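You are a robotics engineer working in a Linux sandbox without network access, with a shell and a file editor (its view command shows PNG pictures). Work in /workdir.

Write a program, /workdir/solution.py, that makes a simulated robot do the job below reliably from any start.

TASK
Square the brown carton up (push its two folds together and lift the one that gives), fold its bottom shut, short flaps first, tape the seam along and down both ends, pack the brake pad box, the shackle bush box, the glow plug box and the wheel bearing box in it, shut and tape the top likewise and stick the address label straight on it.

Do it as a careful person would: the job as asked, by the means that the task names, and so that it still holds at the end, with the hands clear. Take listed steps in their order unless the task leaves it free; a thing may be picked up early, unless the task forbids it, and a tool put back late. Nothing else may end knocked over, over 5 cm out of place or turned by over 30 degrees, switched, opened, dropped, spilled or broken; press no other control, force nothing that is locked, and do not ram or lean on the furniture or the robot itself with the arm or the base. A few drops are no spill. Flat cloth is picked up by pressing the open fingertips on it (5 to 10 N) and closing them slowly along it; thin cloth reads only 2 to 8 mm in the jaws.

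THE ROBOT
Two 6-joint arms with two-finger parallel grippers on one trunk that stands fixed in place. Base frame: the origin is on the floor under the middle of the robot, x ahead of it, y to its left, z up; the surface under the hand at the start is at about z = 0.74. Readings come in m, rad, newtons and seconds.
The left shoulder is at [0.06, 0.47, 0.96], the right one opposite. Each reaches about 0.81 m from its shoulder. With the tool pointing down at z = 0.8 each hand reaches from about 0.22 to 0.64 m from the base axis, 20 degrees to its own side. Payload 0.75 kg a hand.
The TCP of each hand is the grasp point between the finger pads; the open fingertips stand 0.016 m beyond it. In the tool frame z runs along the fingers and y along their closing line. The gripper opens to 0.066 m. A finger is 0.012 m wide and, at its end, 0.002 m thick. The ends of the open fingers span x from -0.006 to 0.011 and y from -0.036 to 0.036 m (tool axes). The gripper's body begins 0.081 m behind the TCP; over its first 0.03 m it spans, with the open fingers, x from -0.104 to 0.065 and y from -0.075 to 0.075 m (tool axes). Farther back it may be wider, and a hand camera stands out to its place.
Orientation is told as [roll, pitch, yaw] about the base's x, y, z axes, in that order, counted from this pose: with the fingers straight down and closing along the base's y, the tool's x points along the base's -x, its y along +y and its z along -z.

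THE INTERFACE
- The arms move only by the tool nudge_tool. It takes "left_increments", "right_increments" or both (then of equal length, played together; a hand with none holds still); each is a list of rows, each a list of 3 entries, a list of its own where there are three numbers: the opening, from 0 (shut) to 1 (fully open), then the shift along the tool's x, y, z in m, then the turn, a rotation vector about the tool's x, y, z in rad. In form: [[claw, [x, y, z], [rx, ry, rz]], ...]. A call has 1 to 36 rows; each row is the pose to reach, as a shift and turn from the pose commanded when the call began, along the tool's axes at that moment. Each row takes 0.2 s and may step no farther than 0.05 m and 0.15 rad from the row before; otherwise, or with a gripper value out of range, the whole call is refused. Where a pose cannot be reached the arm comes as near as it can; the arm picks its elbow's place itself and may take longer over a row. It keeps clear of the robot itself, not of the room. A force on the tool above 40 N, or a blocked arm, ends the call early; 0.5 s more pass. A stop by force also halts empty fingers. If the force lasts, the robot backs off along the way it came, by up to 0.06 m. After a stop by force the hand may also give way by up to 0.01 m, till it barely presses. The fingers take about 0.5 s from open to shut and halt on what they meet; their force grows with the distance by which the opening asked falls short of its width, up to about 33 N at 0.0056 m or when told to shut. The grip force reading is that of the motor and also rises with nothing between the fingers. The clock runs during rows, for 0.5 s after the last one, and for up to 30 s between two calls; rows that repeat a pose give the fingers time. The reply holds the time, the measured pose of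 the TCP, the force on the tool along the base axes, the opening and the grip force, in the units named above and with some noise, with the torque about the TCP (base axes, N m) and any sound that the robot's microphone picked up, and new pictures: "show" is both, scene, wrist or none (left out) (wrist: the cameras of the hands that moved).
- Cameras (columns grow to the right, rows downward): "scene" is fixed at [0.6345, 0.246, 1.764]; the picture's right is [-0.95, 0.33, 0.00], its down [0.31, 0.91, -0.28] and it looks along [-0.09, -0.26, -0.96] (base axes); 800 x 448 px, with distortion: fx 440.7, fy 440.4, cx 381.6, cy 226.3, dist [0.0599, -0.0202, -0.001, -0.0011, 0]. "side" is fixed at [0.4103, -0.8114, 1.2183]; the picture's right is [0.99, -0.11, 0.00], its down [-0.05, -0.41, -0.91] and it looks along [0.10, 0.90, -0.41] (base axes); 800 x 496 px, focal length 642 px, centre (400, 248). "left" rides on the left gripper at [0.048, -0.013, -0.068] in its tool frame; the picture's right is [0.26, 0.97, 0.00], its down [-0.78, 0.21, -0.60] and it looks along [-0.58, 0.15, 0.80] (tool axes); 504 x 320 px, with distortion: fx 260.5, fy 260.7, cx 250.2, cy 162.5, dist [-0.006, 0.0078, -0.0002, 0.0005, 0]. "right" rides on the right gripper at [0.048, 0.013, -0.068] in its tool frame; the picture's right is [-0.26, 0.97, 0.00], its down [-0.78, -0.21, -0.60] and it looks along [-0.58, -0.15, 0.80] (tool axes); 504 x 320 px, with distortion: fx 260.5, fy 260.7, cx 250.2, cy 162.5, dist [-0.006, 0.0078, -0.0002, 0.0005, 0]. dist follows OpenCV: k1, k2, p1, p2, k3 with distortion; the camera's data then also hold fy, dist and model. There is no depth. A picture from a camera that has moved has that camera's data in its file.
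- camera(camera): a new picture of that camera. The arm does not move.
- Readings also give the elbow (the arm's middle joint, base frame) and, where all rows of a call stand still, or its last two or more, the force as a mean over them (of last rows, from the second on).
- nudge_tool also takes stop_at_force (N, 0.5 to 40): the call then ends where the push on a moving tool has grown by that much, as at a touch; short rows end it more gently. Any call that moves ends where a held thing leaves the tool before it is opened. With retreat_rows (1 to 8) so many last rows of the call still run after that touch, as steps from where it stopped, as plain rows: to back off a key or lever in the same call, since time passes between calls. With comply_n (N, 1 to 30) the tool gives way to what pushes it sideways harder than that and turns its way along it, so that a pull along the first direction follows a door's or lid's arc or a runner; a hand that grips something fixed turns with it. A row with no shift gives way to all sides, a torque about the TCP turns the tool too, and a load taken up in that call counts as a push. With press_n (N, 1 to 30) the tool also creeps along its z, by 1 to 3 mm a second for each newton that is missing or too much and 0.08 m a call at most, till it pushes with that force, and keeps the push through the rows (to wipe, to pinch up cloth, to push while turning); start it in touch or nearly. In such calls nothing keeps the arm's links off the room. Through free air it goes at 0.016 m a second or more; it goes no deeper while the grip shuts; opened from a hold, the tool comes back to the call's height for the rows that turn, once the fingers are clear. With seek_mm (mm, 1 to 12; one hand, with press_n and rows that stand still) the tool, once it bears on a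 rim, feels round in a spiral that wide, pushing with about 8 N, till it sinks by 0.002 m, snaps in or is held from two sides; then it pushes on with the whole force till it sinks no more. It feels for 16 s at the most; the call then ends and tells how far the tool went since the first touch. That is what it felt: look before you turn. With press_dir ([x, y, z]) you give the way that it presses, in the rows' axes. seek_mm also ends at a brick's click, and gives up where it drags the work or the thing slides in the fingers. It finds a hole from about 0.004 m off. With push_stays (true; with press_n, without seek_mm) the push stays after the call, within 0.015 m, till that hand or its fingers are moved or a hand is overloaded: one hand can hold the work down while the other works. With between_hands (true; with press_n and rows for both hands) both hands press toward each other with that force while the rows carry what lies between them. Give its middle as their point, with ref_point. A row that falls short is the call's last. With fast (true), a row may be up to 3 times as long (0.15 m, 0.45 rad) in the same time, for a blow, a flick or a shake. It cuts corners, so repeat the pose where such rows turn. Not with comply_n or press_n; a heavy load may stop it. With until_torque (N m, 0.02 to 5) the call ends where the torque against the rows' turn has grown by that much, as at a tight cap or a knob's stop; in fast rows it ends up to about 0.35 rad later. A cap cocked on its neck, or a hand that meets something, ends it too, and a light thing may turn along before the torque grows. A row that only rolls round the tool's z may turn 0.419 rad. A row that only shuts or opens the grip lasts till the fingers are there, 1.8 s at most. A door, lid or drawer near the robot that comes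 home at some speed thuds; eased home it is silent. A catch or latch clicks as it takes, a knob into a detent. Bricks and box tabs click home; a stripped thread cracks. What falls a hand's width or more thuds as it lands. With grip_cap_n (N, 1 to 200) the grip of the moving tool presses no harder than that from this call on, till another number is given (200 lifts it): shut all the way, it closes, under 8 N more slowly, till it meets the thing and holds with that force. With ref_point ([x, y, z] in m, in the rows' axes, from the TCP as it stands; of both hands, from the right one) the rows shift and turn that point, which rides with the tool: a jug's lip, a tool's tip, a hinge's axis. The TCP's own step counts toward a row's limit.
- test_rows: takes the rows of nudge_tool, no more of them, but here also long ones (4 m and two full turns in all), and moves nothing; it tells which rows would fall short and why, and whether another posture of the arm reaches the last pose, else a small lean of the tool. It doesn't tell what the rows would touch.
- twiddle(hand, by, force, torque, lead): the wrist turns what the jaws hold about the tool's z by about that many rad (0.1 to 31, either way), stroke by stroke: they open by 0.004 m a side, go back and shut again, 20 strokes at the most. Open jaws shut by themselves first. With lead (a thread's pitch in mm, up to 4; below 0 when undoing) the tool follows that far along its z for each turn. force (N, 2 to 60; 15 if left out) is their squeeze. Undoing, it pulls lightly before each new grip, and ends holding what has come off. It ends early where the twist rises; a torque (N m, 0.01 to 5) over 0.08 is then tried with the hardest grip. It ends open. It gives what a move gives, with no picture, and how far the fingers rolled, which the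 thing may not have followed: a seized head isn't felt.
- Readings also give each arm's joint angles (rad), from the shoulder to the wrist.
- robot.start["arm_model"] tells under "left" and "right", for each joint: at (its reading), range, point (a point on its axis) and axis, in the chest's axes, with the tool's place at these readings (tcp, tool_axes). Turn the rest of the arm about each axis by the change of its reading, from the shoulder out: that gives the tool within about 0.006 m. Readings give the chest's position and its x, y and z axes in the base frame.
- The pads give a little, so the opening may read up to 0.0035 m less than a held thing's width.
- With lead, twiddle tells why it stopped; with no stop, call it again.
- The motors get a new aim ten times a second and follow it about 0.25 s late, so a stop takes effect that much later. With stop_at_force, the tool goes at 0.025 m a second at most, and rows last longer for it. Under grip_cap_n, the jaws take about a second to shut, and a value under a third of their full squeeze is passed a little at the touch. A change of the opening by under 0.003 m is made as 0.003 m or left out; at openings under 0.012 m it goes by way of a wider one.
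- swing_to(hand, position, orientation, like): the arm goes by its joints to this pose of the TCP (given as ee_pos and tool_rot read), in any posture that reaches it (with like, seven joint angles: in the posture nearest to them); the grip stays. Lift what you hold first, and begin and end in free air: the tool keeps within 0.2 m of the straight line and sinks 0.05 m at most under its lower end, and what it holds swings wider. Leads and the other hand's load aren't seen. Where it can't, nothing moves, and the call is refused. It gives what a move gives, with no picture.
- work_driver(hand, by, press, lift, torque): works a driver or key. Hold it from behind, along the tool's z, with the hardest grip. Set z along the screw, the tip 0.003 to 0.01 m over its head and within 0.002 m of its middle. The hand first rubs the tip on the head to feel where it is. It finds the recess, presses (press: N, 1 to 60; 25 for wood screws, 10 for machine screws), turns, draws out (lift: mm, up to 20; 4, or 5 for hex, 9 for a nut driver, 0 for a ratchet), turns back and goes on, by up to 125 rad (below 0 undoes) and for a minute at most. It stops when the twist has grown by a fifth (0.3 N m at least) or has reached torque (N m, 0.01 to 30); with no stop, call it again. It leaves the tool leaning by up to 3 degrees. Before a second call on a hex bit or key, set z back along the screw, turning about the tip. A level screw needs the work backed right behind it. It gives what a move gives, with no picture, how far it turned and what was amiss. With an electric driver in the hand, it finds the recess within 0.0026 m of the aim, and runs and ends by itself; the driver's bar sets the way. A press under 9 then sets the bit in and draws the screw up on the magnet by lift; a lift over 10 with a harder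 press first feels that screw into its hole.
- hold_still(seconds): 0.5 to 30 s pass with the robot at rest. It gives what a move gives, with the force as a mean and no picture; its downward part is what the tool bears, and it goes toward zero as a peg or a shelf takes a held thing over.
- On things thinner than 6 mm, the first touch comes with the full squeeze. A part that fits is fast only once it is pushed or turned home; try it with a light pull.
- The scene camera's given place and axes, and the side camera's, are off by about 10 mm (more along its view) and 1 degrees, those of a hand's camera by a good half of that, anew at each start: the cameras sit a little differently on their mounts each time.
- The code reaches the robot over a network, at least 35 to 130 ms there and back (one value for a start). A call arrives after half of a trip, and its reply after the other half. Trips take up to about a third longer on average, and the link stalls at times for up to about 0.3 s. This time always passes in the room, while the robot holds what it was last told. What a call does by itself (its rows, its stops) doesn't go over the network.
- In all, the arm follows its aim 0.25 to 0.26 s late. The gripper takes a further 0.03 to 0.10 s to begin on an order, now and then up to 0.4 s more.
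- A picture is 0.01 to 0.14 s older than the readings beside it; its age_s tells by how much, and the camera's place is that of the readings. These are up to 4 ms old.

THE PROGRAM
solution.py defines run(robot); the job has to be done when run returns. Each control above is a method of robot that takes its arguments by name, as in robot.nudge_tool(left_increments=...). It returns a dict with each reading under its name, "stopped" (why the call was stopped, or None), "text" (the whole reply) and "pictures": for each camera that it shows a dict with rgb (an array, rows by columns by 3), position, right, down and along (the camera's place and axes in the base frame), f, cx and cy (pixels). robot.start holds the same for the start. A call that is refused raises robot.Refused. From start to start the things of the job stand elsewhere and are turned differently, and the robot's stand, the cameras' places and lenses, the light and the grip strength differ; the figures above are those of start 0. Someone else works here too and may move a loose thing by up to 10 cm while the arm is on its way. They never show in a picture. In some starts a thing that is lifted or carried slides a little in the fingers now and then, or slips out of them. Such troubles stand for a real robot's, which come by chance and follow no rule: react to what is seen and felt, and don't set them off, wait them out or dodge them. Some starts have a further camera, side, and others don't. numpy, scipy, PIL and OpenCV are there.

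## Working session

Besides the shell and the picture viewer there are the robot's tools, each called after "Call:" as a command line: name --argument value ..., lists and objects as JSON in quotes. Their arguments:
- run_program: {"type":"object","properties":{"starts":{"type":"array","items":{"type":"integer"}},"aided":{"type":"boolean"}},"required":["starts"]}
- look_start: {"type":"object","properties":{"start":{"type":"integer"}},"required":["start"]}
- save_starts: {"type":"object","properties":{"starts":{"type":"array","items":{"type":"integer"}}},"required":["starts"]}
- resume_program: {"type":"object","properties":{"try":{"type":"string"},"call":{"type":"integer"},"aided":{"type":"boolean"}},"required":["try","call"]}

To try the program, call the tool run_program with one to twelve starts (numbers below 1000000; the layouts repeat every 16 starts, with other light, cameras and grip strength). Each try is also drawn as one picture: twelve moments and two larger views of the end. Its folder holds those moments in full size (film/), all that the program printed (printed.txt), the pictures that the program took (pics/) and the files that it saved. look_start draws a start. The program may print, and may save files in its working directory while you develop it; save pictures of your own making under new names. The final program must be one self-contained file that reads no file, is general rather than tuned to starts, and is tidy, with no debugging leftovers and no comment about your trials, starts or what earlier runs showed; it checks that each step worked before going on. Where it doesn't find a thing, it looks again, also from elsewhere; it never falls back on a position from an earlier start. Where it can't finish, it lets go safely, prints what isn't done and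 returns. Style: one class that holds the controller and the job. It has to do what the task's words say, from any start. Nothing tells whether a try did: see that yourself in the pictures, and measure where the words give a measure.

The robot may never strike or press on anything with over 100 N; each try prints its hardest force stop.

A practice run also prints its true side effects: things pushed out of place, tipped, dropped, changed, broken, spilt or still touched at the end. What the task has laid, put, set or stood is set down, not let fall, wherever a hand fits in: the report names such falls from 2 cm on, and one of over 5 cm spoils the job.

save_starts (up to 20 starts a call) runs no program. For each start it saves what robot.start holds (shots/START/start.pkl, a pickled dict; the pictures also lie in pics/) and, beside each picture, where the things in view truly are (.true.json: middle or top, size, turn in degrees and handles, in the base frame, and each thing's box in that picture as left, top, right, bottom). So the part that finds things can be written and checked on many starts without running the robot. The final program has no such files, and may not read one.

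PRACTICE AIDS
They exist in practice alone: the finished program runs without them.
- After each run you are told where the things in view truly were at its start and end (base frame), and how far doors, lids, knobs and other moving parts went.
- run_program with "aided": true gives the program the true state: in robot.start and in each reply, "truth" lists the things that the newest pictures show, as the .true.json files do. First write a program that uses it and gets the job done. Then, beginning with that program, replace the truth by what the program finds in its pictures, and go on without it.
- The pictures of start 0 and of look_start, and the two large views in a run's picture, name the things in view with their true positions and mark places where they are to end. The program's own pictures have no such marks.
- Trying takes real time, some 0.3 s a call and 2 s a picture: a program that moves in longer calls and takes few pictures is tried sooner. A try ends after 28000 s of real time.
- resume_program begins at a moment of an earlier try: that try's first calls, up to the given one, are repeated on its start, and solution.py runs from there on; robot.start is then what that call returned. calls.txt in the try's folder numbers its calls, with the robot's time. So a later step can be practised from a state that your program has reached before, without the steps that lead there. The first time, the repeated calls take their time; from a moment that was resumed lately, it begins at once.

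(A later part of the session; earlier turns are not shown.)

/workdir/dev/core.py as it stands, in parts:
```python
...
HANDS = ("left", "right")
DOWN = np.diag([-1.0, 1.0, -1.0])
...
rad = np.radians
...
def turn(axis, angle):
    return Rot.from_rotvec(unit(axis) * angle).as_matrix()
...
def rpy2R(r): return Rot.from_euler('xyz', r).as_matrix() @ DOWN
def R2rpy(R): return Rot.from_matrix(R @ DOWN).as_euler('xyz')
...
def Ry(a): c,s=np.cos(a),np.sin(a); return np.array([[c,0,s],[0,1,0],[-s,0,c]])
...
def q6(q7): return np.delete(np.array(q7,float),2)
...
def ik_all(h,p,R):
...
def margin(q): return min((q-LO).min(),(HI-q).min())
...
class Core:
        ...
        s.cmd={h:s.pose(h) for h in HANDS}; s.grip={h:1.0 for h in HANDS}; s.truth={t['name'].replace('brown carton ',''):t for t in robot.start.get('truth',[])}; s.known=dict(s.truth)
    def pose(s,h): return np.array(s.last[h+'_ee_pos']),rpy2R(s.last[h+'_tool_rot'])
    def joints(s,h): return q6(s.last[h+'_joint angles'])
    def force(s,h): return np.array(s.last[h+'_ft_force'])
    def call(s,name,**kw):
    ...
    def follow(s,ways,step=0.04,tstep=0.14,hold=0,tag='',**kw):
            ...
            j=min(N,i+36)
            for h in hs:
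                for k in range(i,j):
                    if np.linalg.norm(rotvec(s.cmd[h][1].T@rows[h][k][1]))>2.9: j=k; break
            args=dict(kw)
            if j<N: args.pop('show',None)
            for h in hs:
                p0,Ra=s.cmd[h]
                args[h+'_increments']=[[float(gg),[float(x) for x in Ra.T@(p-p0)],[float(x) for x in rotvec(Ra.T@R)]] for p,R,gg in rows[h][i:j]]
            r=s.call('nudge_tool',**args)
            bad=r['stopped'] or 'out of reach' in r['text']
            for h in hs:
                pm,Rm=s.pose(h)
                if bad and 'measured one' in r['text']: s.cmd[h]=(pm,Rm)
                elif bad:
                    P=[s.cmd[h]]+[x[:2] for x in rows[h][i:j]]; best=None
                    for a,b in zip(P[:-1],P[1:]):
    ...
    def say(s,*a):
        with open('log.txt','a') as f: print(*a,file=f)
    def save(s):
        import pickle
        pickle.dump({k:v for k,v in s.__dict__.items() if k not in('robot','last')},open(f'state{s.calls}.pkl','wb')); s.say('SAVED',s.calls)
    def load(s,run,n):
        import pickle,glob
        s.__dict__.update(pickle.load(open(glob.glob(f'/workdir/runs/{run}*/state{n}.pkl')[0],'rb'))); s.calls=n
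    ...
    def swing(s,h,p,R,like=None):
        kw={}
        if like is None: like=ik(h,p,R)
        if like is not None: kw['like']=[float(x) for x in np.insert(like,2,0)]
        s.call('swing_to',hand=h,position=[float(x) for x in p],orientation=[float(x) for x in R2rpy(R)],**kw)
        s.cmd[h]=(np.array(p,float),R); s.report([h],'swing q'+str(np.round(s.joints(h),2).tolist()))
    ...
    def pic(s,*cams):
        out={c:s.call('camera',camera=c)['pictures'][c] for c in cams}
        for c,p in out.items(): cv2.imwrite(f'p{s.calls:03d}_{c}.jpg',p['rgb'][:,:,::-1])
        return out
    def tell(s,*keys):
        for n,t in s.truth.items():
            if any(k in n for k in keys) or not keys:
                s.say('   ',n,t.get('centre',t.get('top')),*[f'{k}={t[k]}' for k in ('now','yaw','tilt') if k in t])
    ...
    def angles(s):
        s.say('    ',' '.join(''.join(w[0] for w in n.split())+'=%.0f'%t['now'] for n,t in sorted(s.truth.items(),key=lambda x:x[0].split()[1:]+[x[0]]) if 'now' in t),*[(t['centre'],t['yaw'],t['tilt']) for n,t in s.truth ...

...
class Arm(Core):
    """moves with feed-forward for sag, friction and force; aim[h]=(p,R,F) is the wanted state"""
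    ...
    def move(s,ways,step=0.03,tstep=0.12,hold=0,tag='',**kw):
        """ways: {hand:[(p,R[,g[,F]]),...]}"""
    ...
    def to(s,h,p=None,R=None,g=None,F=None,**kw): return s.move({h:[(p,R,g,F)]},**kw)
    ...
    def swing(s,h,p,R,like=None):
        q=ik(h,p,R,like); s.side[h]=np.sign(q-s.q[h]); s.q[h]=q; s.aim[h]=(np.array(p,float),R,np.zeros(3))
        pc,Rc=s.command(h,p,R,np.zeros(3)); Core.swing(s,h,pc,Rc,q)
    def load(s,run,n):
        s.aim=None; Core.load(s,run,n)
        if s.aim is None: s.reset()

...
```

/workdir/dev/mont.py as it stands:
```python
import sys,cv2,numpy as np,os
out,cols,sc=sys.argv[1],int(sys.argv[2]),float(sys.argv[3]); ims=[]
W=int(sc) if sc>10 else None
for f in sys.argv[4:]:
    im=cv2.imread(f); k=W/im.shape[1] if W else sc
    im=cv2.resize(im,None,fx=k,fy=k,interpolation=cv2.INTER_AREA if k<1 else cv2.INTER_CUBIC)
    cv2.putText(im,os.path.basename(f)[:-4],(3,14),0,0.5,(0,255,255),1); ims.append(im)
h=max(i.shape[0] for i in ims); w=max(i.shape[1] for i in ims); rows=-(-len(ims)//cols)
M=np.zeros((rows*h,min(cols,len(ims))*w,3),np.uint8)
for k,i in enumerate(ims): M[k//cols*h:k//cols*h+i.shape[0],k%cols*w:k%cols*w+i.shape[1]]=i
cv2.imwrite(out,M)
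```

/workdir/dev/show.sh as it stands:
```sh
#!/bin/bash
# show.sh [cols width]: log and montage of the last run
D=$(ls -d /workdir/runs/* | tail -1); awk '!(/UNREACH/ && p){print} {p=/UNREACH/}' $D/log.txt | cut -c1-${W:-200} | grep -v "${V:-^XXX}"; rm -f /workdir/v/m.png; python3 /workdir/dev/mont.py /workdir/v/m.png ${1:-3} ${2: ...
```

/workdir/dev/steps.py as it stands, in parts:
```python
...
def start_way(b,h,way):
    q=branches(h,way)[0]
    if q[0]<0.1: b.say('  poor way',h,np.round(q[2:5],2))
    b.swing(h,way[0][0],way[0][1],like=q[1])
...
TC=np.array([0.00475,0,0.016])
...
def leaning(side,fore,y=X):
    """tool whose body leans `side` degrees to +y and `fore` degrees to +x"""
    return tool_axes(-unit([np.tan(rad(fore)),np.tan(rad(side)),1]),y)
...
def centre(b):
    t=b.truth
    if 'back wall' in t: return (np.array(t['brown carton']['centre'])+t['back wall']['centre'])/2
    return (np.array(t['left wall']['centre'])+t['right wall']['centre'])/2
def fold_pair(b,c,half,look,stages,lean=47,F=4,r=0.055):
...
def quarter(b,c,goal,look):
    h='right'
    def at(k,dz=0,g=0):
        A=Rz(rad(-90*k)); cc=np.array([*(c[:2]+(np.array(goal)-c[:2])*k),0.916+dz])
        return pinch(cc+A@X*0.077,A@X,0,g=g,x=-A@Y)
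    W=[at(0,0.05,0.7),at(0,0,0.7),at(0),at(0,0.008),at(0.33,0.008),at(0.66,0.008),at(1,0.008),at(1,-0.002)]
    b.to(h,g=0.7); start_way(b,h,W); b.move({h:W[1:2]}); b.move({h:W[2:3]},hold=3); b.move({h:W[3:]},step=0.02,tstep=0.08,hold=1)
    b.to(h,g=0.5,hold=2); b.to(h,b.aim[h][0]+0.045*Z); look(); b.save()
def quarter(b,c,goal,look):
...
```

View /workdir/v/m.png

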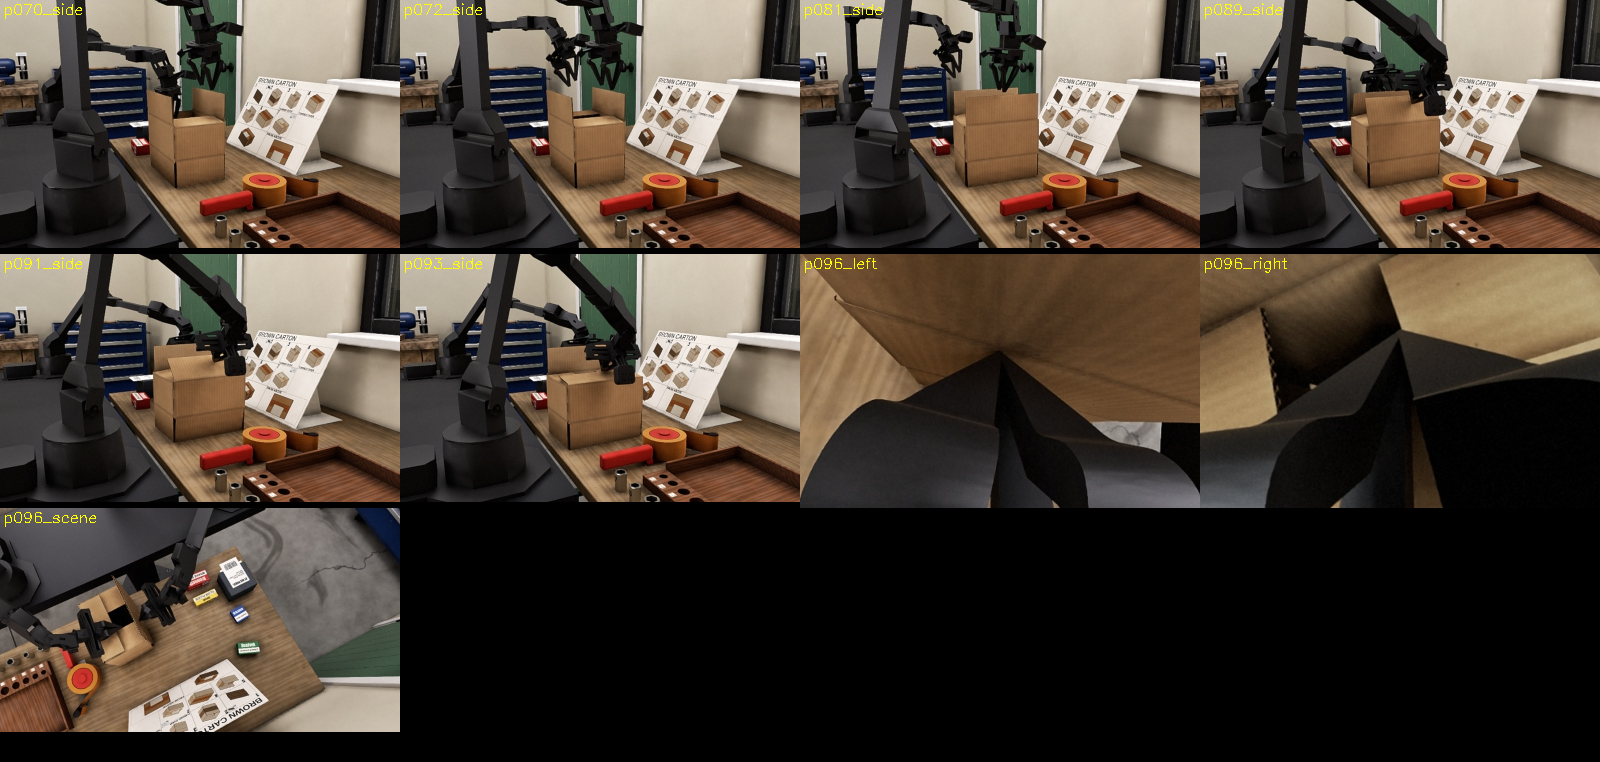

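```bash
cd /workdir; cat >> dev/steps.py <<'E'
def straddle(b,h,H,out,look,lean=15,tilt=-12,depth=0.032,shut=0.1):
    def at(off,z,g,l=0):
        R=turn(np.cross(Z,out),rad(l))@Ry(rad(tilt))@DOWN
        return (H-off*out+z*Z-R@TC,R,g)
    W=[at(0.008,0.08,1,lean),at(0.012,0.02,1,lean/2),at(0.012,-depth,1)]
    b.to(h,g=1); start_way(b,h,W); b.move({h:W[1:]},step=0.015)
    for k in range(3):
        r=b.move({h:[at(0.033*g-0.003,-depth,g) for g in (0.7,0.5,0.3,shut) if g==shut or g<b.last[h+'_opening']/0.066]},hold=2)
        if not r['stopped']: break
    look(); b.say(b.last[h+'_gripper_force'])
    b.move({h:[at(0.025,-depth,0.9),at(0.02,0.02,0.9,lean/2),at(0.01,0.08,0.9,lean)]}); look()
E
cat > solution.py <<'E'
import sys; sys.path.insert(0,'/workdir/dev')
from steps import *
def run(robot):
    b=Arm(robot); b.load('066',64)
    def look(*c): b.pic(*(c or ('side',))); b.angles()
    c=centre(b); c[2]=0.912
    straddle(b,'right',c-0.1115*Y,-Y,look,lean=10)
    b.to('right',b.aim['right'][0]+[0,-0.06,0.02])
    straddle(b,'left',c+0.1115*Y,Y,look,lean=20)
    b.to('left',b.aim['left'][0]+[0,0.15,0.02]); b.save()
    quarter(b,centre(b),(0.40,-0.11),look)
    c=centre(b); c[2]=0.9165; b.say(c)
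    b.to('right',b.aim['right'][0]+[0,-0.08,0.02])
    at=fold_pair(b,c,0.0765,look,((0,20,40),(60,75),(90,)),F=6)
    b.move({h:[(b.aim[h][0]+0.07*Z+(0.06*Y if h=='left' else -0.06*Y),None)] for h in HANDS})
    look('scene','side'); b.save()
E
```

```text
(no output)
```

Call:
resume_program --try "066_start12" --call 64 --aided true

```text
start 12: the program ran to its end; ended at 148 s after 40 calls; force stops 0; side effects: none; picture: runs/068_start12/film.png
truly, at the start (base frame, m): brown carton middle [0.455, -0.025, 0.742], turned -90.0 degrees; brake pad box middle [0.33, 0.177, 0.759], turned -94.0 degrees; brown carton inside top [0.41, -0.025, 0.818], turned -90.0 degrees; shackle bush box middle [0.678, 0.224, 0.76], turned 68.0 degrees; glow plug box middle [0.415, 0.177, 0.752], turned -91.0 degrees; wheel bearing box middle [0.542, 0.268, 0.751], turned 94.0 degrees; address label middle [0.39, 0.317, 0.815], turned -90.0 degrees; brown carton front bottom flap middle [0.366, -0.025, 0.742], turned to 0.0 degrees (shut 90.0, open 0.0); brown carton left bottom flap middle [0.37, 0.01, 0.748], turned to 0.0 degrees (shut 90.0, open 0.0); brown carton back bottom flap middle [0.366, -0.175, 0.751], turned to 0.0 degrees (shut 90.0, open 0.0); brown carton left wall middle [0.455, 0.01, 0.748], turned to 2.0 degrees (shut 90.0, open 0.0); brown carton back wall middle [0.455, -0.175, 0.751], turned to 178.0 degrees (shut 90.0, open 0.0); brown carton right bottom flap middle [0.37, -0.21, 0.744], turned to -0.0 degrees (shut 90.0, open 0.0); brown carton right wall middle [0.455, -0.21, 0.744], turned to 2.0 degrees (shut 90.0, open 0.0); brown carton left top flap middle [0.54, 0.01, 0.748], turned to 0.0 degrees (shut 90.0, open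 0.0); brown carton front top flap middle [0.544, -0.025, 0.742], turned to 0.0 degrees (shut 90.0, open 0.0)
truly, at the end (base frame, m): brown carton middle [0.402, -0.188, 0.866], turned -2.0 degrees; brake pad box middle [0.33, 0.177, 0.759], turned -94.0 degrees; brown carton inside top [0.404, -0.111, 0.911], turned -2.0 degrees; shackle bush box middle [0.678, 0.224, 0.76], turned 68.0 degrees; glow plug box middle [0.415, 0.177, 0.752], turned -91.0 degrees; wheel bearing box middle [0.542, 0.268, 0.751], turned 94.0 degrees; address label middle [0.39, 0.317, 0.815], turned -90.0 degrees; brown carton back bottom flap middle [0.413, -0.062, 0.944], turned to 45.4 degrees (shut 90.0, open 0.0); brown carton front bottom flap middle [0.403, -0.162, 0.945], turned to 43.1 degrees (shut 90.0, open 0.0); brown carton back wall middle [0.413, -0.035, 0.866], turned to 92.6 degrees (shut 90.0, open 0.0); brown carton right bottom flap middle [0.481, -0.112, 0.911], turned to 93.2 degrees (shut 90.0, open 0.0); brown carton left bottom flap middle [0.334, -0.11, 0.908], turned to 97.6 degrees (shut 90.0, open 0.0); brown carton right wall middle [0.519, -0.115, 0.866], turned to 87.4 degrees (shut 90.0, open 0.0); brown carton left wall middle [0.296, -0.108, 0.866], turned to 87.4 degrees (shut 90.0, open 0.0); brown carton back top flap middle [0.413, -0.035, 0.778], turned to 0.5 degrees (shut 90.0, open 0.0); brown carton front top flap middle [0.402, -0.187, 0.778], turned to 1.4 degrees (shut 90.0, open 0.0)
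truly, parts that move: brown carton front bottom flap turns from 90 (shut) to 0 (open) degrees: 0 at the start, -2.2 to 87.6 on the way, 43.1 at the end; brown carton left bottom flap turns from 90 (shut) to 0 (open) degrees: 0 at the start, 0 to 172 on the way, 97.6 at the end; brown carton back bottom flap turns from 90 (shut) to 0 (open) degrees: 0 at the start, -1.3 to 90.4 on the way, 45.4 at the end; brown carton left wall turns from 90 (shut) to 0 (open) degrees: 2 at the start, 2 to 87.6 on the way, 87.4 at the end; brown carton back wall turns from 90 (shut) to 0 (open) degrees: 178 at the start, 92.4 to 178 on the way, 92.6 at the end; brown carton right bottom flap turns from 90 (shut) to 0 (open) degrees: -0 at the start, -0 to 172 on the way, 93.2 at the end; brown carton right wall turns from 90 (shut) to 0 (open) degrees: 2 at the start, 2 to 87.6 on the way, 87.4 at the end; brown carton left top flap turns from 90 (shut) to 0 (open) degrees: 0 at the start, 0 to 0 on the way, -0 at the end
```

```bash
cd /workdir; bash dev/show.sh 4 400
```

```text
65 t96  r:[0.403,-0.187,1.019] e[1,3,10] F[-1,0,-2] o0.066
66 t97 swing q[0.66,0.08,1.67,0.01,1.12,0.67] r:[0.4,-0.205,1.007] e[0,-1,-1] F[5,4,1] o0.066
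67 t99  r:[0.402,-0.198,0.899] e[2,0,2] F[0,0,4] o0.066
68 t101  r:[0.4,-0.208,0.896] e[0,1,-1] F[5,5,0] o0.007
     bbf=-1 fbf=-1 lbf=54 rbf=172 btf=0 ftf=1 rtf=-0 bw=94 rw=86 ([0.318, -0.096, 0.866], -89.0, 90)
5.7
70 t103  r:[0.4,-0.203,1.008] e[0,0,0] F[0,0,-4] o0.060
     bbf=-1 fbf=-1 lbf=54 rbf=113 btf=0 rtf=-0 bw=93 lw=87 rw=87 ([0.319, -0.098, 0.866], -89.0, 90)
72 t104  r:[0.398,-0.265,1.029] e[-2,-2,0] F[3,3,2] o0.060
73 t106  l:[0.398,0.174,1.047] e[-4,1,-1] F[-1,0,0] o0.066
74 t107 swing q[0.92,0.49,1.11,0.04,1.15,0.95] l:[0.398,0.011,1.006] e[-2,0,-1] F[-5,7,-1] o0.066
75 t110  l:[0.401,0.002,0.903] e[2,1,7] F[-4,7,2] o0.066
76 t112  l:[0.399,0.012,0.9] e[0,-1,4] F[3,-2,2] o0.006 stopped in row 6 (left hand): the held thing left the tool; the commanded pose is now the measured one
77 t114  l:[0.399,0.012,0.9] e[0,-1,4] F[-1,-1,1] o0.006
     bbf=-1 fbf=-2 lbf=163 rbf=93 btf=0 ltf=-0 bw=93 lw=87 rw=87 ([0.32, -0.101, 0.867], -87.0, 90)
14.2
79 t116  l:[0.402,0.01,1.021] e[2,2,14] F[6,-9,2] o0.059
     bbf=-1 fbf=-1 lbf=98 rbf=93 ltf=-0 rtf=-0 bw=93 lw=87 rw=87 ([0.32, -0.103, 0.866], -87.0, 90)
81 t118  l:[0.4,0.159,1.035] e[0,1,7] F[5,-4,1] o0.059
SAVED 81
[array([0.53, 1.38, 0.09]), array([-0.09,  1.38,  0.09])]
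82 t119  r:[0.396,-0.266,1.029] e[-3,-3,0] F[-1,-2,-1] o0.046
83 t122 swing q[0.96,0.32,1.25,0.0,1.57,2.52] r:[0.32,-0.102,1.024] e[0,0,0] F[-5,-6,-2] o0.046
84 t123  r:[0.32,-0.103,0.973] e[0,-2,-1] F[1,0,2] o0.046
85 t124  r:[0.32,-0.103,0.972] e[0,-2,-2] F[0,-1,4] o0.002
86 t130  r:[0.404,-0.188,0.973] e[4,-1,1] F[2,-1,7] o0.002
87 t131  r:[0.403,-0.189,0.97] e[3,-2,-2] F[0,0,1] o0.033
88 t132  r:[0.402,-0.189,1.017] e[2,-2,0] F[0,0,-3] o0.033
     bbf=-1 fbf=-1 lbf=98 rbf=93 ftf=1 ltf=-0 bw=93 lw=87 rw=87 ([0.402, -0.183, 0.866], -4.0, 90)
SAVED 89
[ 0.4105 -0.107   0.9165]
90 t134  r:[0.4,-0.269,1.036] e[-1,-2,-1] F[5,3,1] o0.033
91 t135  l:[0.398,0.16,1.035] e[-2,2,8] F[2,-2,0] o0.000
92 t137 swing q[0.66,0.32,1.44,0.78,0.96,1.91] l:[0.411,0.049,1.033] e[1,-1,-1] F[-6,4,-1] o0.000
93 t138  r:[0.398,-0.27,1.035] e[-2,-3,-2] F[6,3,2] o0.000
94 t140 swing q[0.17,0.03,1.84,0.87,1.25,1.46] r:[0.411,-0.264,1.033] e[0,0,-1] F[6,1,0] o0.000
95 t141  l:[0.411,0.008,0.977] e[1,-2,-2] F[-5,5,-1] o0.000 r:[0.41,-0.226,0.98] e[0,-2,1] F[1,-1,3] o0.000
SAVED 95
96 t143  l:[0.418,-0.044,0.964] e[8,5,-4] F[-4,12,2] o0.000 r:[0.412,-0.165,0.966] e[2,0,-2] F[-3,-7,2] o0.000
     bbf=33 fbf=37 lbf=98 rbf=93 btf=-0 ftf=2 bw=93 lw=87 rw=87 ([0.402, -0.189, 0.866], -2.0, 90)
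98 t144  l:[0.418,-0.064,0.942] e[7,3,-1] F[-3,6,8] o0.000 r:[0.412,-0.146,0.94] e[2,0,-3] F[-1,-2,6] o0.000
     bbf=71 fbf=72 lbf=98 rbf=93 btf=-1 ftf=3 bw=93 lw=87 rw=87 ([0.402, -0.19, 0.866], -2.0, 90)
100 t146  l:[0.411,-0.071,0.928] e[0,-1,-1] F[-2,2,8] o0.000 r:[0.412,-0.144,0.927] e[1,0,-2] F[2,1,8] o0.000
     bbf=90 fbf=88 lbf=98 rbf=93 btf=0 ftf=1 bw=93 lw=87 rw=87 ([0.402, -0.188, 0.866], -2.0, 90)
SAVED 101
102 t147  l:[0.41,-0.01,0.996] e[0,1,-3] F[6,-7,0] o0.000 r:[0.412,-0.204,0.999] e[1,-1,0] F[1,0,-4] o0.000
     bbf=45 fbf=43 lbf=98 rbf=93 btf=0 ftf=1 bw=93 lw=87 rw=87 ([0.402, -0.188, 0.866], -2.0, 90)
SAVED 104
```

View /workdir/v/m.png

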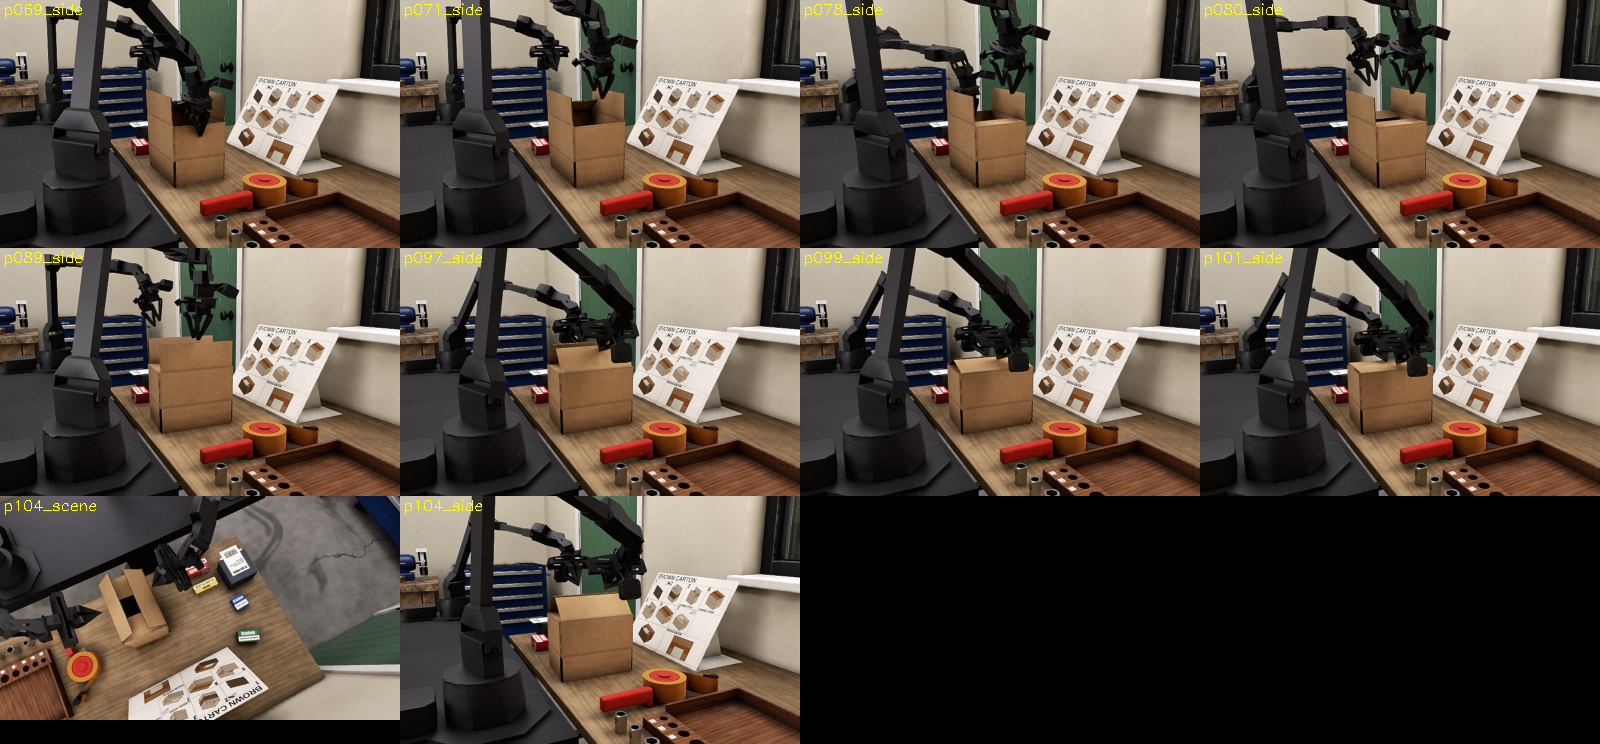

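```bash
cd /workdir; ls runs/01[6-9]*/ runs/02[0-2]*/ | head -120; cat dev/crop.py; cat dev/mont.py
```

```text
runs/016_start12/:
calls.txt
film
film.png
log.pkl
log.txt
p005_side.jpg
p007_side.jpg
p009_side.jpg
p011_side.jpg
p013_side.jpg
p015_side.jpg
p017_side.jpg
p019_side.jpg
p021_side.jpg
p023_side.jpg
p025_side.jpg
pics
printed.txt
solution.py
state11.pkl
state23.pkl
state25.pkl
state7.pkl

runs/017_start12/:
calls.txt
film
film.png
log.pkl
log.txt
p027_side.jpg
p029_side.jpg
p031_side.jpg
p033_side.jpg
p035_side.jpg
p037_side.jpg
p039_side.jpg
p041_side.jpg
pics
printed.txt
solution.py
state41.pkl

runs/018_start12/:
calls.txt
film
film.png
log.pkl
log.txt
p013_side.jpg
p015_side.jpg
p018_side.jpg
p020_side.jpg
p022_side.jpg
p024_side.jpg
p026_side.jpg
p028_side.jpg
p030_side.jpg
p032_side.jpg
p034_side.jpg
pics
printed.txt
solution.py
state34.pkl

runs/019_start0/:
calls.txt
film
film.png
log.pkl
log.txt
p002_right.jpg
p004_right.jpg
p006_right.jpg
p008_right.jpg
p011_right.jpg
p011_side.jpg
p014_right.jpg
p014_side.jpg
p018_left.jpg
p018_scene.jpg
p018_side.jpg
pics
printed.txt
solution.py
state11.pkl
state18.pkl

runs/020_start0/:
calls.txt
film
film.png
log.pkl
log.txt
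p005_right.jpg
p005_side.jpg
p008_right.jpg
p008_side.jpg
p010_side.jpg
pics
printed.txt
solution.py
state10.pkl

runs/021_start0/:
calls.txt
film
film.png
log.pkl
log.txt
p012_side.jpg
p015_left.jpg
p015_side.jpg
p019_left.jpg
p019_side.jpg
p022_left.jpg
p022_side.jpg
p025_left.jpg
p025_side.jpg
import sys,cv2,numpy as np
# crop.py size file:x:y:halfwidth ...
S=int(sys.argv[1]); ims=[]
for a in sys.argv[2:]:
    f,x,y,r=a.split(':'); x,y,r=int(x),int(y),int(r); im=cv2.imread(__import__("glob").glob(f)[0])
    c=cv2.getRectSubPix(im,(2*r,2*r),(x,y)); c=cv2.resize(c,(S,S),interpolation=cv2.INTER_CUBIC); ims.append((255*(c/255.)**0.7).astype(np.uint8))
n=max(1,1600//S); ims+= [ims[0]*0]*(-len(ims)%n if len(ims)>n else 0)
cv2.imwrite('/workdir/v/m.png',np.vstack([np.hstack(ims[i:i+n]) for i in range(0,len(ims),n)]))
import sys,cv2,numpy as np,os
out,cols,sc=sys.argv[1],int(sys.argv[2]),float(sys.argv[3]); ims=[]
W=int(sc) if sc>10 else None
for f in sys.argv[4:]:
    im=cv2.imread(f); k=W/im.shape[1] if W else sc
    im=cv2.resize(im,None,fx=k,fy=k,interpolation=cv2.INTER_AREA if k<1 else cv2.INTER_CUBIC)
    cv2.putText(im,os.path.basename(f)[:-4],(3,14),0,0.5,(0,255,255),1); ims.append(im)
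h=max(i.shape[0] for i in ims); w=max(i.shape[1] for i in ims); rows=-(-len(ims)//cols)
M=np.zeros((rows*h,min(cols,len(ims))*w,3),np.uint8)
for k,i in enumerate(ims): M[k//cols*h:k//cols*h+i.shape[0],k%cols*w:k%cols*w+i.shape[1]]=i
cv2.imwrite(out,M)
```

```bash
cd /workdir; python3 dev/mont.py v/m.png 3 530 runs/019*/p004_right.jpg runs/019*/p006_right.jpg runs/019*/p008_right.jpg runs/021*/p015_left.jpg runs/021*/p019_left.jpg runs/021*/p022_left.jpg runs/021*/p015_side.jpg runs/021*/p022_side.jpg runs/020*/p005_right.jpg; cat runs/020*/solution.py; cat runs/020*/log.txt | cut -c1-200
```

```text
import sys; sys.path.insert(0,'/workdir/dev')
from core import *
def run(robot):
    b=Core(robot)
    def look(*c): b.pic(*c); b.tell('gun')
    R=Rz(rad(2))@DOWN
    b.follow({'right':[([0.4,-0.402,0.92],R,0.75),([0.456,-0.404,0.83],R)]},hold=1)
    b.go('right',[0.456,-0.404,0.748],step=0.015,hold=1)
    b.follow({'right':[(None,None,0)]},hold=4); look('right','side')
    b.by('right',0.12*Z,step=0.01,hold=1); look('right','side')
    b.call('hold_still',seconds=8); b.report(['right']); look('side'); b.save()
    b.say(b.last['right_wrist_torque'],b.last['right_gripper_force'])
1 t3  r:[0.453, -0.399, 0.83] e[-3, 5, 0] F[-5, -1, 2] o0.0499
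2 t5  r:[0.458, -0.398, 0.756] e[2, 6, 8] F[-3, -1, 12] o0.0499
3 t7  r:[0.458, -0.392, 0.756] e[2, 12, 8] F[-3, 3, 10] o0.0199
    red tape gun [0.508, -0.37, 0.769] yaw=3.0 tilt=0
6 t10  r:[0.446, -0.402, 0.854] e[-10, 2, -14] F[0, 1, -8] o0.0195
    red tape gun [0.498, -0.381, 0.838] yaw=1.0 tilt=32
9 t19  r:[0.447, -0.402, 0.856] e[-9, 2, -11] F[2, -1, -7] o0.0195
    red tape gun [0.5, -0.381, 0.84] yaw=1.0 tilt=32
SAVED 10
[-0.06, 0.31, 0.09] 33.4
```

View /workdir/v/m.png

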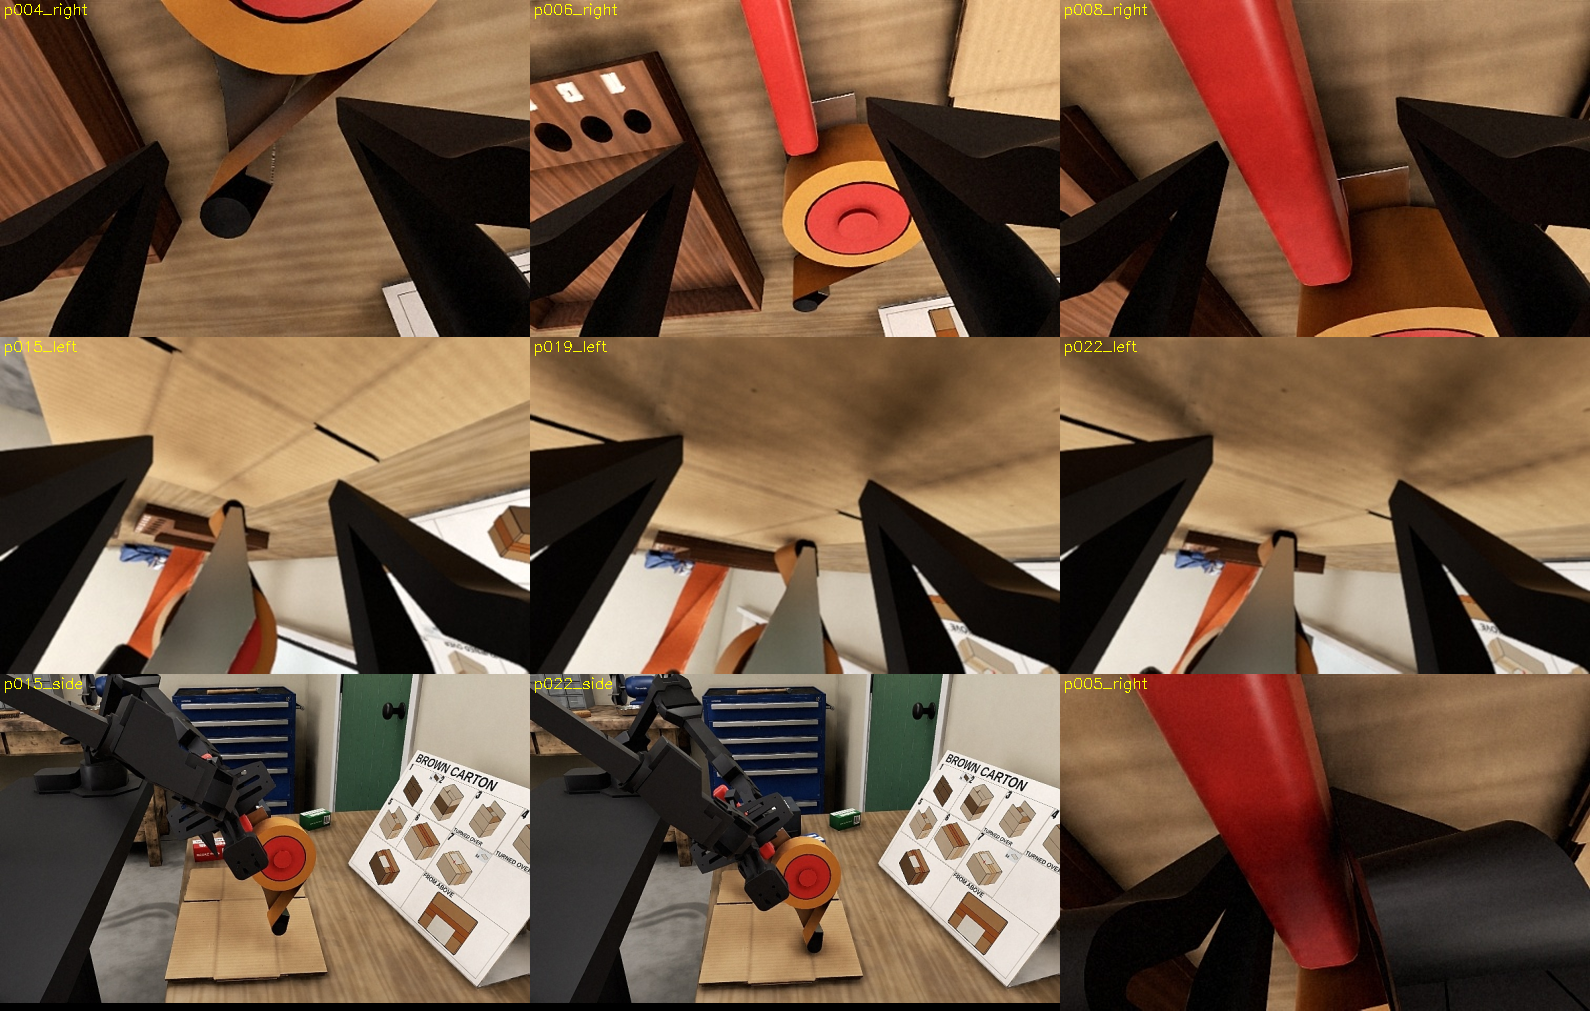

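```bash
cd /workdir; python3 - <<'E'
import json,glob
for n in (0,12):
    seen=set()
    for f in glob.glob(f'shots/{n}/pics/*.true.json'):
        d=json.load(open(f))
        for x in d['things'] if 'things' in d else d:
            if 'gun' in x['name'] or 'tape' in x['name']: print(n,f[-20:],x)
E
cat >> dev/steps.py <<'E'
def gun_frame(d=32):
    d=rad(d); gx=-X*np.cos(d)+Z*np.sin(d); G=np.column_stack([gx,Y,np.cross(gx,Y)]); return G,G@[0.192,-0.033,0.013]
def gun_pose(p,lean,F=None,e=0,d=32,t=-X):
    G,ro=gun_frame(d); l=rad(lean); a=-Z*np.cos(l)-t*np.sin(l); bl=-t*np.cos(l)+Z*np.sin(l)
    R=turn(a,rad(0))@turn(bl,rad(e))@np.column_stack([a,bl,np.cross(a,bl)])@G.T
    return (np.array(p)-R@ro,R,0,F)
E
cat > solution.py <<'E'
import sys; sys.path.insert(0,'/workdir/dev')
from steps import *
def run(robot):
    b=Arm(robot); b.load('068',104)
    def look(*c): b.pic(*(c or ('side',))); b.angles(); b.tell('gun','tape')
    c=np.array([0.4075,-0.1115,0.918])
    R=leaning(8,-38,Y); b.to('left',b.aim['left'][0]+0.04*Z,g=1)
    W=[(c+[0.02,0,0.075]-R@TC,R,1),(c+[0.02,0,0.03]-R@TC,R,1,-4*Z),(c+[0.02,0,0.0]-R@TC,R,1,-12*Z)]
    b.to('right',[0.407,-0.36,0.98],g=0.75)
    start_way(b,'left',W); b.move({'left':W[1:]},step=0.012,hold=1); look('side','left')
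    b.swing('right',[0.407,-0.409,0.86],DOWN); look('right'); b.save()
    b.to('right',[0.407,-0.409,0.762],step=0.015,hold=1); b.to('right',g=0,hold=4); look('right')
    b.weight['right']=4; b.to('right',[0.407,-0.409,0.90],step=0.012,hold=1); look('side'); b.save()
    W=[gun_pose([0.56,-0.30,0.86],0),gun_pose([0.56,-0.11,0.87],0)]
    b.move({'right':W},step=0.02,tstep=0.08,hold=1); look('side','scene','right'); b.save()
E
```

```text
(no output)
```

Call:
resume_program --try "068_start12" --call 104 --aided true

```text
start 12: the program crashed; ended at 151 s after 2 calls; force stops 0; side effects: none; picture: runs/069_start12/film.png
truly, at the start (base frame, m): brown carton middle [0.455, -0.025, 0.742], turned -90.0 degrees; brake pad box middle [0.33, 0.177, 0.759], turned -94.0 degrees; brown carton inside top [0.41, -0.025, 0.818], turned -90.0 degrees; shackle bush box middle [0.678, 0.224, 0.76], turned 68.0 degrees; glow plug box middle [0.415, 0.177, 0.752], turned -91.0 degrees; wheel bearing box middle [0.542, 0.268, 0.751], turned 94.0 degrees; address label middle [0.39, 0.317, 0.815], turned -90.0 degrees; brown carton front bottom flap middle [0.366, -0.025, 0.742], turned to 0.0 degrees (shut 90.0, open 0.0); brown carton left bottom flap middle [0.37, 0.01, 0.748], turned to 0.0 degrees (shut 90.0, open 0.0); brown carton back bottom flap middle [0.366, -0.175, 0.751], turned to 0.0 degrees (shut 90.0, open 0.0); brown carton left wall middle [0.455, 0.01, 0.748], turned to 2.0 degrees (shut 90.0, open 0.0); brown carton back wall middle [0.455, -0.175, 0.751], turned to 178.0 degrees (shut 90.0, open 0.0); brown carton right bottom flap middle [0.37, -0.21, 0.744], turned to -0.0 degrees (shut 90.0, open 0.0); brown carton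 right wall middle [0.455, -0.21, 0.744], turned to 2.0 degrees (shut 90.0, open 0.0); brown carton left top flap middle [0.54, 0.01, 0.748], turned to 0.0 degrees (shut 90.0, open 0.0); brown carton front top flap middle [0.544, -0.025, 0.742], turned to 0.0 degrees (shut 90.0, open 0.0)
truly, at the end (base frame, m): brown carton middle [0.402, -0.188, 0.866], turned -2.0 degrees; brake pad box middle [0.33, 0.177, 0.759], turned -94.0 degrees; brown carton inside top [0.404, -0.111, 0.911], turned -2.0 degrees; shackle bush box middle [0.678, 0.224, 0.76], turned 68.0 degrees; glow plug box middle [0.415, 0.177, 0.752], turned -91.0 degrees; wheel bearing box middle [0.542, 0.268, 0.751], turned 94.0 degrees; address label middle [0.39, 0.317, 0.815], turned -90.0 degrees; brown carton back bottom flap middle [0.413, -0.062, 0.944], turned to 45.4 degrees (shut 90.0, open 0.0); brown carton back wall middle [0.413, -0.035, 0.866], turned to 92.6 degrees (shut 90.0, open 0.0); brown carton front bottom flap middle [0.403, -0.162, 0.945], turned to 43.1 degrees (shut 90.0, open 0.0); brown carton right bottom flap middle [0.481, -0.112, 0.911], turned to 93.2 degrees (shut 90.0, open 0.0); brown carton left bottom flap middle [0.334, -0.11, 0.908], turned to 97.6 degrees (shut 90.0, open 0.0); brown carton right wall middle [0.519, -0.115, 0.866], turned to 87.4 degrees (shut 90.0, open 0.0); red tape gun middle [0.46, -0.386, 0.769], turned 0.0 degrees; brown carton left wall middle [0.296, -0.108, 0.866], turned to 87.4 degrees (shut 90.0, open 0.0); brown carton back top flap middle [0.413, -0.035, 0.778], turned to 0.5 degrees (shut 90.0, open 0.0)
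truly, parts that move: brown carton front bottom flap turns from 90 (shut) to 0 (open) degrees: 0 at the start, -2.2 to 87.6 on the way, 43.1 at the end; brown carton left bottom flap turns from 90 (shut) to 0 (open) degrees: 0 at the start, 0 to 172 on the way, 97.6 at the end; brown carton back bottom flap turns from 90 (shut) to 0 (open) degrees: 0 at the start, -1.3 to 90.4 on the way, 45.4 at the end; brown carton left wall turns from 90 (shut) to 0 (open) degrees: 2 at the start, 2 to 87.6 on the way, 87.4 at the end; brown carton back wall turns from 90 (shut) to 0 (open) degrees: 178 at the start, 92.4 to 178 on the way, 92.6 at the end; brown carton right bottom flap turns from 90 (shut) to 0 (open) degrees: -0 at the start, -0 to 172 on the way, 93.2 at the end; brown carton right wall turns from 90 (shut) to 0 (open) degrees: 2 at the start, 2 to 87.6 on the way, 87.4 at the end; brown carton left top flap turns from 90 (shut) to 0 (open) degrees: 0 at the start, 0 to 0 on the way, -0 at the end
Traceback (most recent call last):
  File "solution.py", line 10, in run
    start_way(b,'left',W); b.move({'left':W[1:]},step=0.012,hold=1); look('side','left')
    ~~~~~~~~~^^^^^^^^^^^^
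  File "/workdir/dev/steps.py", line 87, in start_way
    q=branches(h,way)[0]
      ~~~~~~~~~~~~~~~^^^
IndexError: list index out of range
```

```bash
cd /workdir; bash dev/show.sh 3 530
```

```text
105 t149  l:[0.412,-0.012,1.039] e[1,-1,-1] F[0,0,-2] o0.066
106 t151  r:[0.407,-0.359,0.98] e[0,1,1] F[0,0,2] o0.050[ WARN:0@0.009] global loadsave.cpp:275 findDecoder imread_('/workdir/runs/069_start12/p[0-9]*.jpg'): can't open/read file: check file path/integrity
Traceback (most recent call last):
  File "/workdir/dev/mont.py", line 5, in <module>
    im=cv2.imread(f); k=W/im.shape[1] if W else sc
                          ^^^^^^^^
AttributeError: 'NoneType' object has no attribute 'shape'
```

View /workdir/v/m.png

```text
The path /workdir/v/m.png does not exist. Please provide a valid path.
```

```bash
cd /workdir; cat > dev/dry.py <<'E'
import sys,os,runpy,pickle,glob; sys.path.insert(0,'/workdir/dev')
from core import *
import core
class Fake:
    class Refused(Exception): pass
    def __init__(s):
        s.start=pickle.load(open('/workdir/shots/12/start.pkl','rb')); s.start['truth']=[]
        s.p={h:(np.array(s.start[h+'_ee_pos']),DOWN) for h in HANDS}; s.q={h:q6(s.start[h+'_joint angles']) for h in HANDS}; s.g={h:1 for h in HANDS}; s.t=0
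    def reply(s):
        r={'clock':s.t,'stopped':None,'text':'','pictures':{}}
        for h in HANDS:
            r.update({h+'_ee_pos':s.p[h][0],h+'_tool_rot':R2rpy(s.p[h][1]),h+'_ft_force':[0,0,0],h+'_opening':0.066*s.g[h],h+'_gripper_force':0,h+'_joint angles':np.insert(s.q[h],2,0),h+'_wrist_torque':[0,0,0]})
        return r
    def put(s,h,p,R,tag):
        S=ik_all(h,p,R); s.p[h]=(p,R)
        if not S: print('  REACH',tag,h,np.round(p,3)); return
        q=min(S,key=lambda x:np.abs(x-s.q[h]).sum())
        if margin(q)<0.03 or (tag!='swing' and np.abs(q-s.q[h]).max()>0.6): print('  LIMIT/JUMP',tag,h,np.round(p,3),np.round(q,2))
        s.q[h]=q
    def nudge_tool(s,**k):
        for h in HANDS:
            p0,R0=s.p[h]
            for g,d,r in k.get(h+'_increments',[]): s.g[h]=g; s.put(h,p0+R0@d,R0@Rot.from_rotvec(r).as_matrix(),'row')
        s.t+=0.5+0.2*max(len(k.get(h+'_increments',[])) for h in HANDS); return s.reply()
    def swing_to(s,hand,position,orientation,like=None):
        if like is not None: s.q[hand]=q6(like)
        s.put(hand,np.array(position),rpy2R(orientation),'swing'); s.t+=1.5; return s.reply()
    def hold_still(s,seconds): s.t+=seconds; return s.reply()
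    def camera(s,camera): r=s.reply(); return r
f=Fake(); L=Core.load
def load(s,run,n):
    L(s,run,n); f.p=dict(s.cmd); f.q=dict(s.q); f.g=dict(s.grip); s.last=f.reply()
Core.load=load; Core.pic=lambda s,*c:{}; Core.save=lambda s:None; Core.angles=lambda s:None; Core.tell=lambda s,*k:None
Core.say=lambda s,*a: print(*a) if 'UNREACH' in str(a[0]) or 'poor' in str(a[0]) or len(sys.argv)>1 else None
os.makedirs('/tmp/dry',exist_ok=True); os.chdir('/tmp/dry')
runpy.run_path('/workdir/solution.py')['run'](f); print('dry ok',round(f.t))
E
sed -i 's/R=leaning(8,-38,Y)/R=leaning(14,-42,Y)/; s/c+\[0.02,0,/c+[-0.01,0,/g' solution.py; python3 dev/dry.py
```

```text
Traceback (most recent call last):
  File "/workdir/dev/dry.py", line 36, in <module>
    runpy.run_path('/workdir/solution.py')['run'](f); print('dry ok',round(f.t))
    ~~~~~~~~~~~~~~~~~~~~~~~~~~~~~~~~~~~~~~~~~~~~~^^^
  File "/workdir/solution.py", line 10, in run
    start_way(b,'left',W); b.move({'left':W[1:]},step=0.012,hold=1); look('side','left')
    ~~~~~~~~~^^^^^^^^^^^^
  File "/workdir/dev/steps.py", line 87, in start_way
    q=branches(h,way)[0]
      ~~~~~~~~~~~~~~~^^^
IndexError: list index out of range
```

```bash
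cd /workdir; sed -i 's/R=leaning(14,-42,Y)/R=leaning(22,-44,[0.404,0.966,0])/; s/0,0.075\]/0,0.065]/' solution.py; python3 dev/dry.py
```

```text
   UNREACHABLE right [ 0.593 -0.097  1.062]
  REACH row right [ 0.593 -0.097  1.062]
  REACH row right [ 0.593 -0.097  1.062]
dry ok 22
```

```bash
cd /workdir; sed -i 's/gun_pose(\[0.56,-0.30,0.86\],0),gun_pose(\[0.56,-0.11,0.87\],0)/gun_pose([0.555,-0.30,0.86],3),gun_pose([0.555,-0.113,0.862],3)/' solution.py; python3 dev/dry.py
```

```text
dry ok 22
```

Call:
resume_program --try "068_start12" --call 104 --aided true

```text
start 12: the program ran to its end; ended at 172 s after 17 calls; force stops 0; side effects: tape gun is still touched; carton back bottom is still touched; carton front bottom is still touched; picture: runs/070_start12/film.png
truly, at the start (base frame, m): brown carton middle [0.455, -0.025, 0.742], turned -90.0 degrees; brake pad box middle [0.33, 0.177, 0.759], turned -94.0 degrees; brown carton inside top [0.41, -0.025, 0.818], turned -90.0 degrees; shackle bush box middle [0.678, 0.224, 0.76], turned 68.0 degrees; glow plug box middle [0.415, 0.177, 0.752], turned -91.0 degrees; wheel bearing box middle [0.542, 0.268, 0.751], turned 94.0 degrees; address label middle [0.39, 0.317, 0.815], turned -90.0 degrees; brown carton front bottom flap middle [0.366, -0.025, 0.742], turned to 0.0 degrees (shut 90.0, open 0.0); brown carton left bottom flap middle [0.37, 0.01, 0.748], turned to 0.0 degrees (shut 90.0, open 0.0); brown carton back bottom flap middle [0.366, -0.175, 0.751], turned to 0.0 degrees (shut 90.0, open 0.0); brown carton left wall middle [0.455, 0.01, 0.748], turned to 2.0 degrees (shut 90.0, open 0.0); brown carton back wall middle [0.455, -0.175, 0.751], turned to 178.0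 degrees (shut 90.0, open 0.0); brown carton right bottom flap middle [0.37, -0.21, 0.744], turned to -0.0 degrees (shut 90.0, open 0.0); brown carton right wall middle [0.455, -0.21, 0.744], turned to 2.0 degrees (shut 90.0, open 0.0); brown carton left top flap middle [0.54, 0.01, 0.748], turned to 0.0 degrees (shut 90.0, open 0.0); brown carton front top flap middle [0.544, -0.025, 0.742], turned to 0.0 degrees (shut 90.0, open 0.0)
truly, at the end (base frame, m): brown carton middle [0.402, -0.185, 0.866], turned -2.0 degrees; brake pad box middle [0.33, 0.177, 0.759], turned -94.0 degrees; brown carton inside top [0.405, -0.108, 0.911], turned -2.0 degrees; shackle bush box middle [0.678, 0.224, 0.76], turned 68.0 degrees; glow plug box middle [0.415, 0.177, 0.752], turned -91.0 degrees; wheel bearing box middle [0.542, 0.268, 0.751], turned 94.0 degrees; address label middle [0.39, 0.317, 0.815], turned -90.0 degrees; brown carton front bottom flap middle [0.403, -0.147, 0.919], turned to 87.2 degrees (shut 90.0, open 0.0); brown carton back bottom flap middle [0.412, -0.07, 0.917], turned to 90.4 degrees (shut 90.0, open 0.0); brown carton left bottom flap middle [0.334, -0.108, 0.908], turned to 97.6 degrees (shut 90.0, open 0.0); red tape gun middle [0.6, -0.103, 1.006], turned 88.0 degrees; brown carton right bottom flap middle [0.482, -0.109, 0.911], turned to 93.2 degrees (shut 90.0, open 0.0); brown carton back wall middle [0.414, -0.032, 0.866], turned to 92.6 degrees (shut 90.0, open 0.0); brown carton left wall middle [0.296, -0.105, 0.866], turned to 87.4 degrees (shut 90.0, open 0.0); brown carton right wall middle [0.52, -0.112, 0.866], turned to 87.4 degrees (shut 90.0, open 0.0); brown carton front top flap middle [0.402, -0.186, 0.778], turned to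 -0.7 degrees (shut 90.0, open 0.0)
truly, parts that move: brown carton front bottom flap turns from 90 (shut) to 0 (open) degrees: 0 at the start, 0 to 87.2 on the way, 87.2 at the end; brown carton left bottom flap turns from 90 (shut) to 0 (open) degrees: 0 at the start, 0 to 97.6 on the way, 97.6 at the end; brown carton back bottom flap turns from 90 (shut) to 0 (open) degrees: 0 at the start, 0 to 90.4 on the way, 90.4 at the end; brown carton left wall turns from 90 (shut) to 0 (open) degrees: 2 at the start, 2 to 87.4 on the way, 87.4 at the end; brown carton back wall turns from 90 (shut) to 0 (open) degrees: 178 at the start, 92.6 to 178 on the way, 92.6 at the end; brown carton right bottom flap turns from 90 (shut) to 0 (open) degrees: -0 at the start, -0 to 93.2 on the way, 93.2 at the end; brown carton right wall turns from 90 (shut) to 0 (open) degrees: 2 at the start, 2 to 87.4 on the way, 87.4 at the end; brown carton left top flap turns from 90 (shut) to 0 (open) degrees: 0 at the start, 0 to 0 on the way, -0 at the end
```

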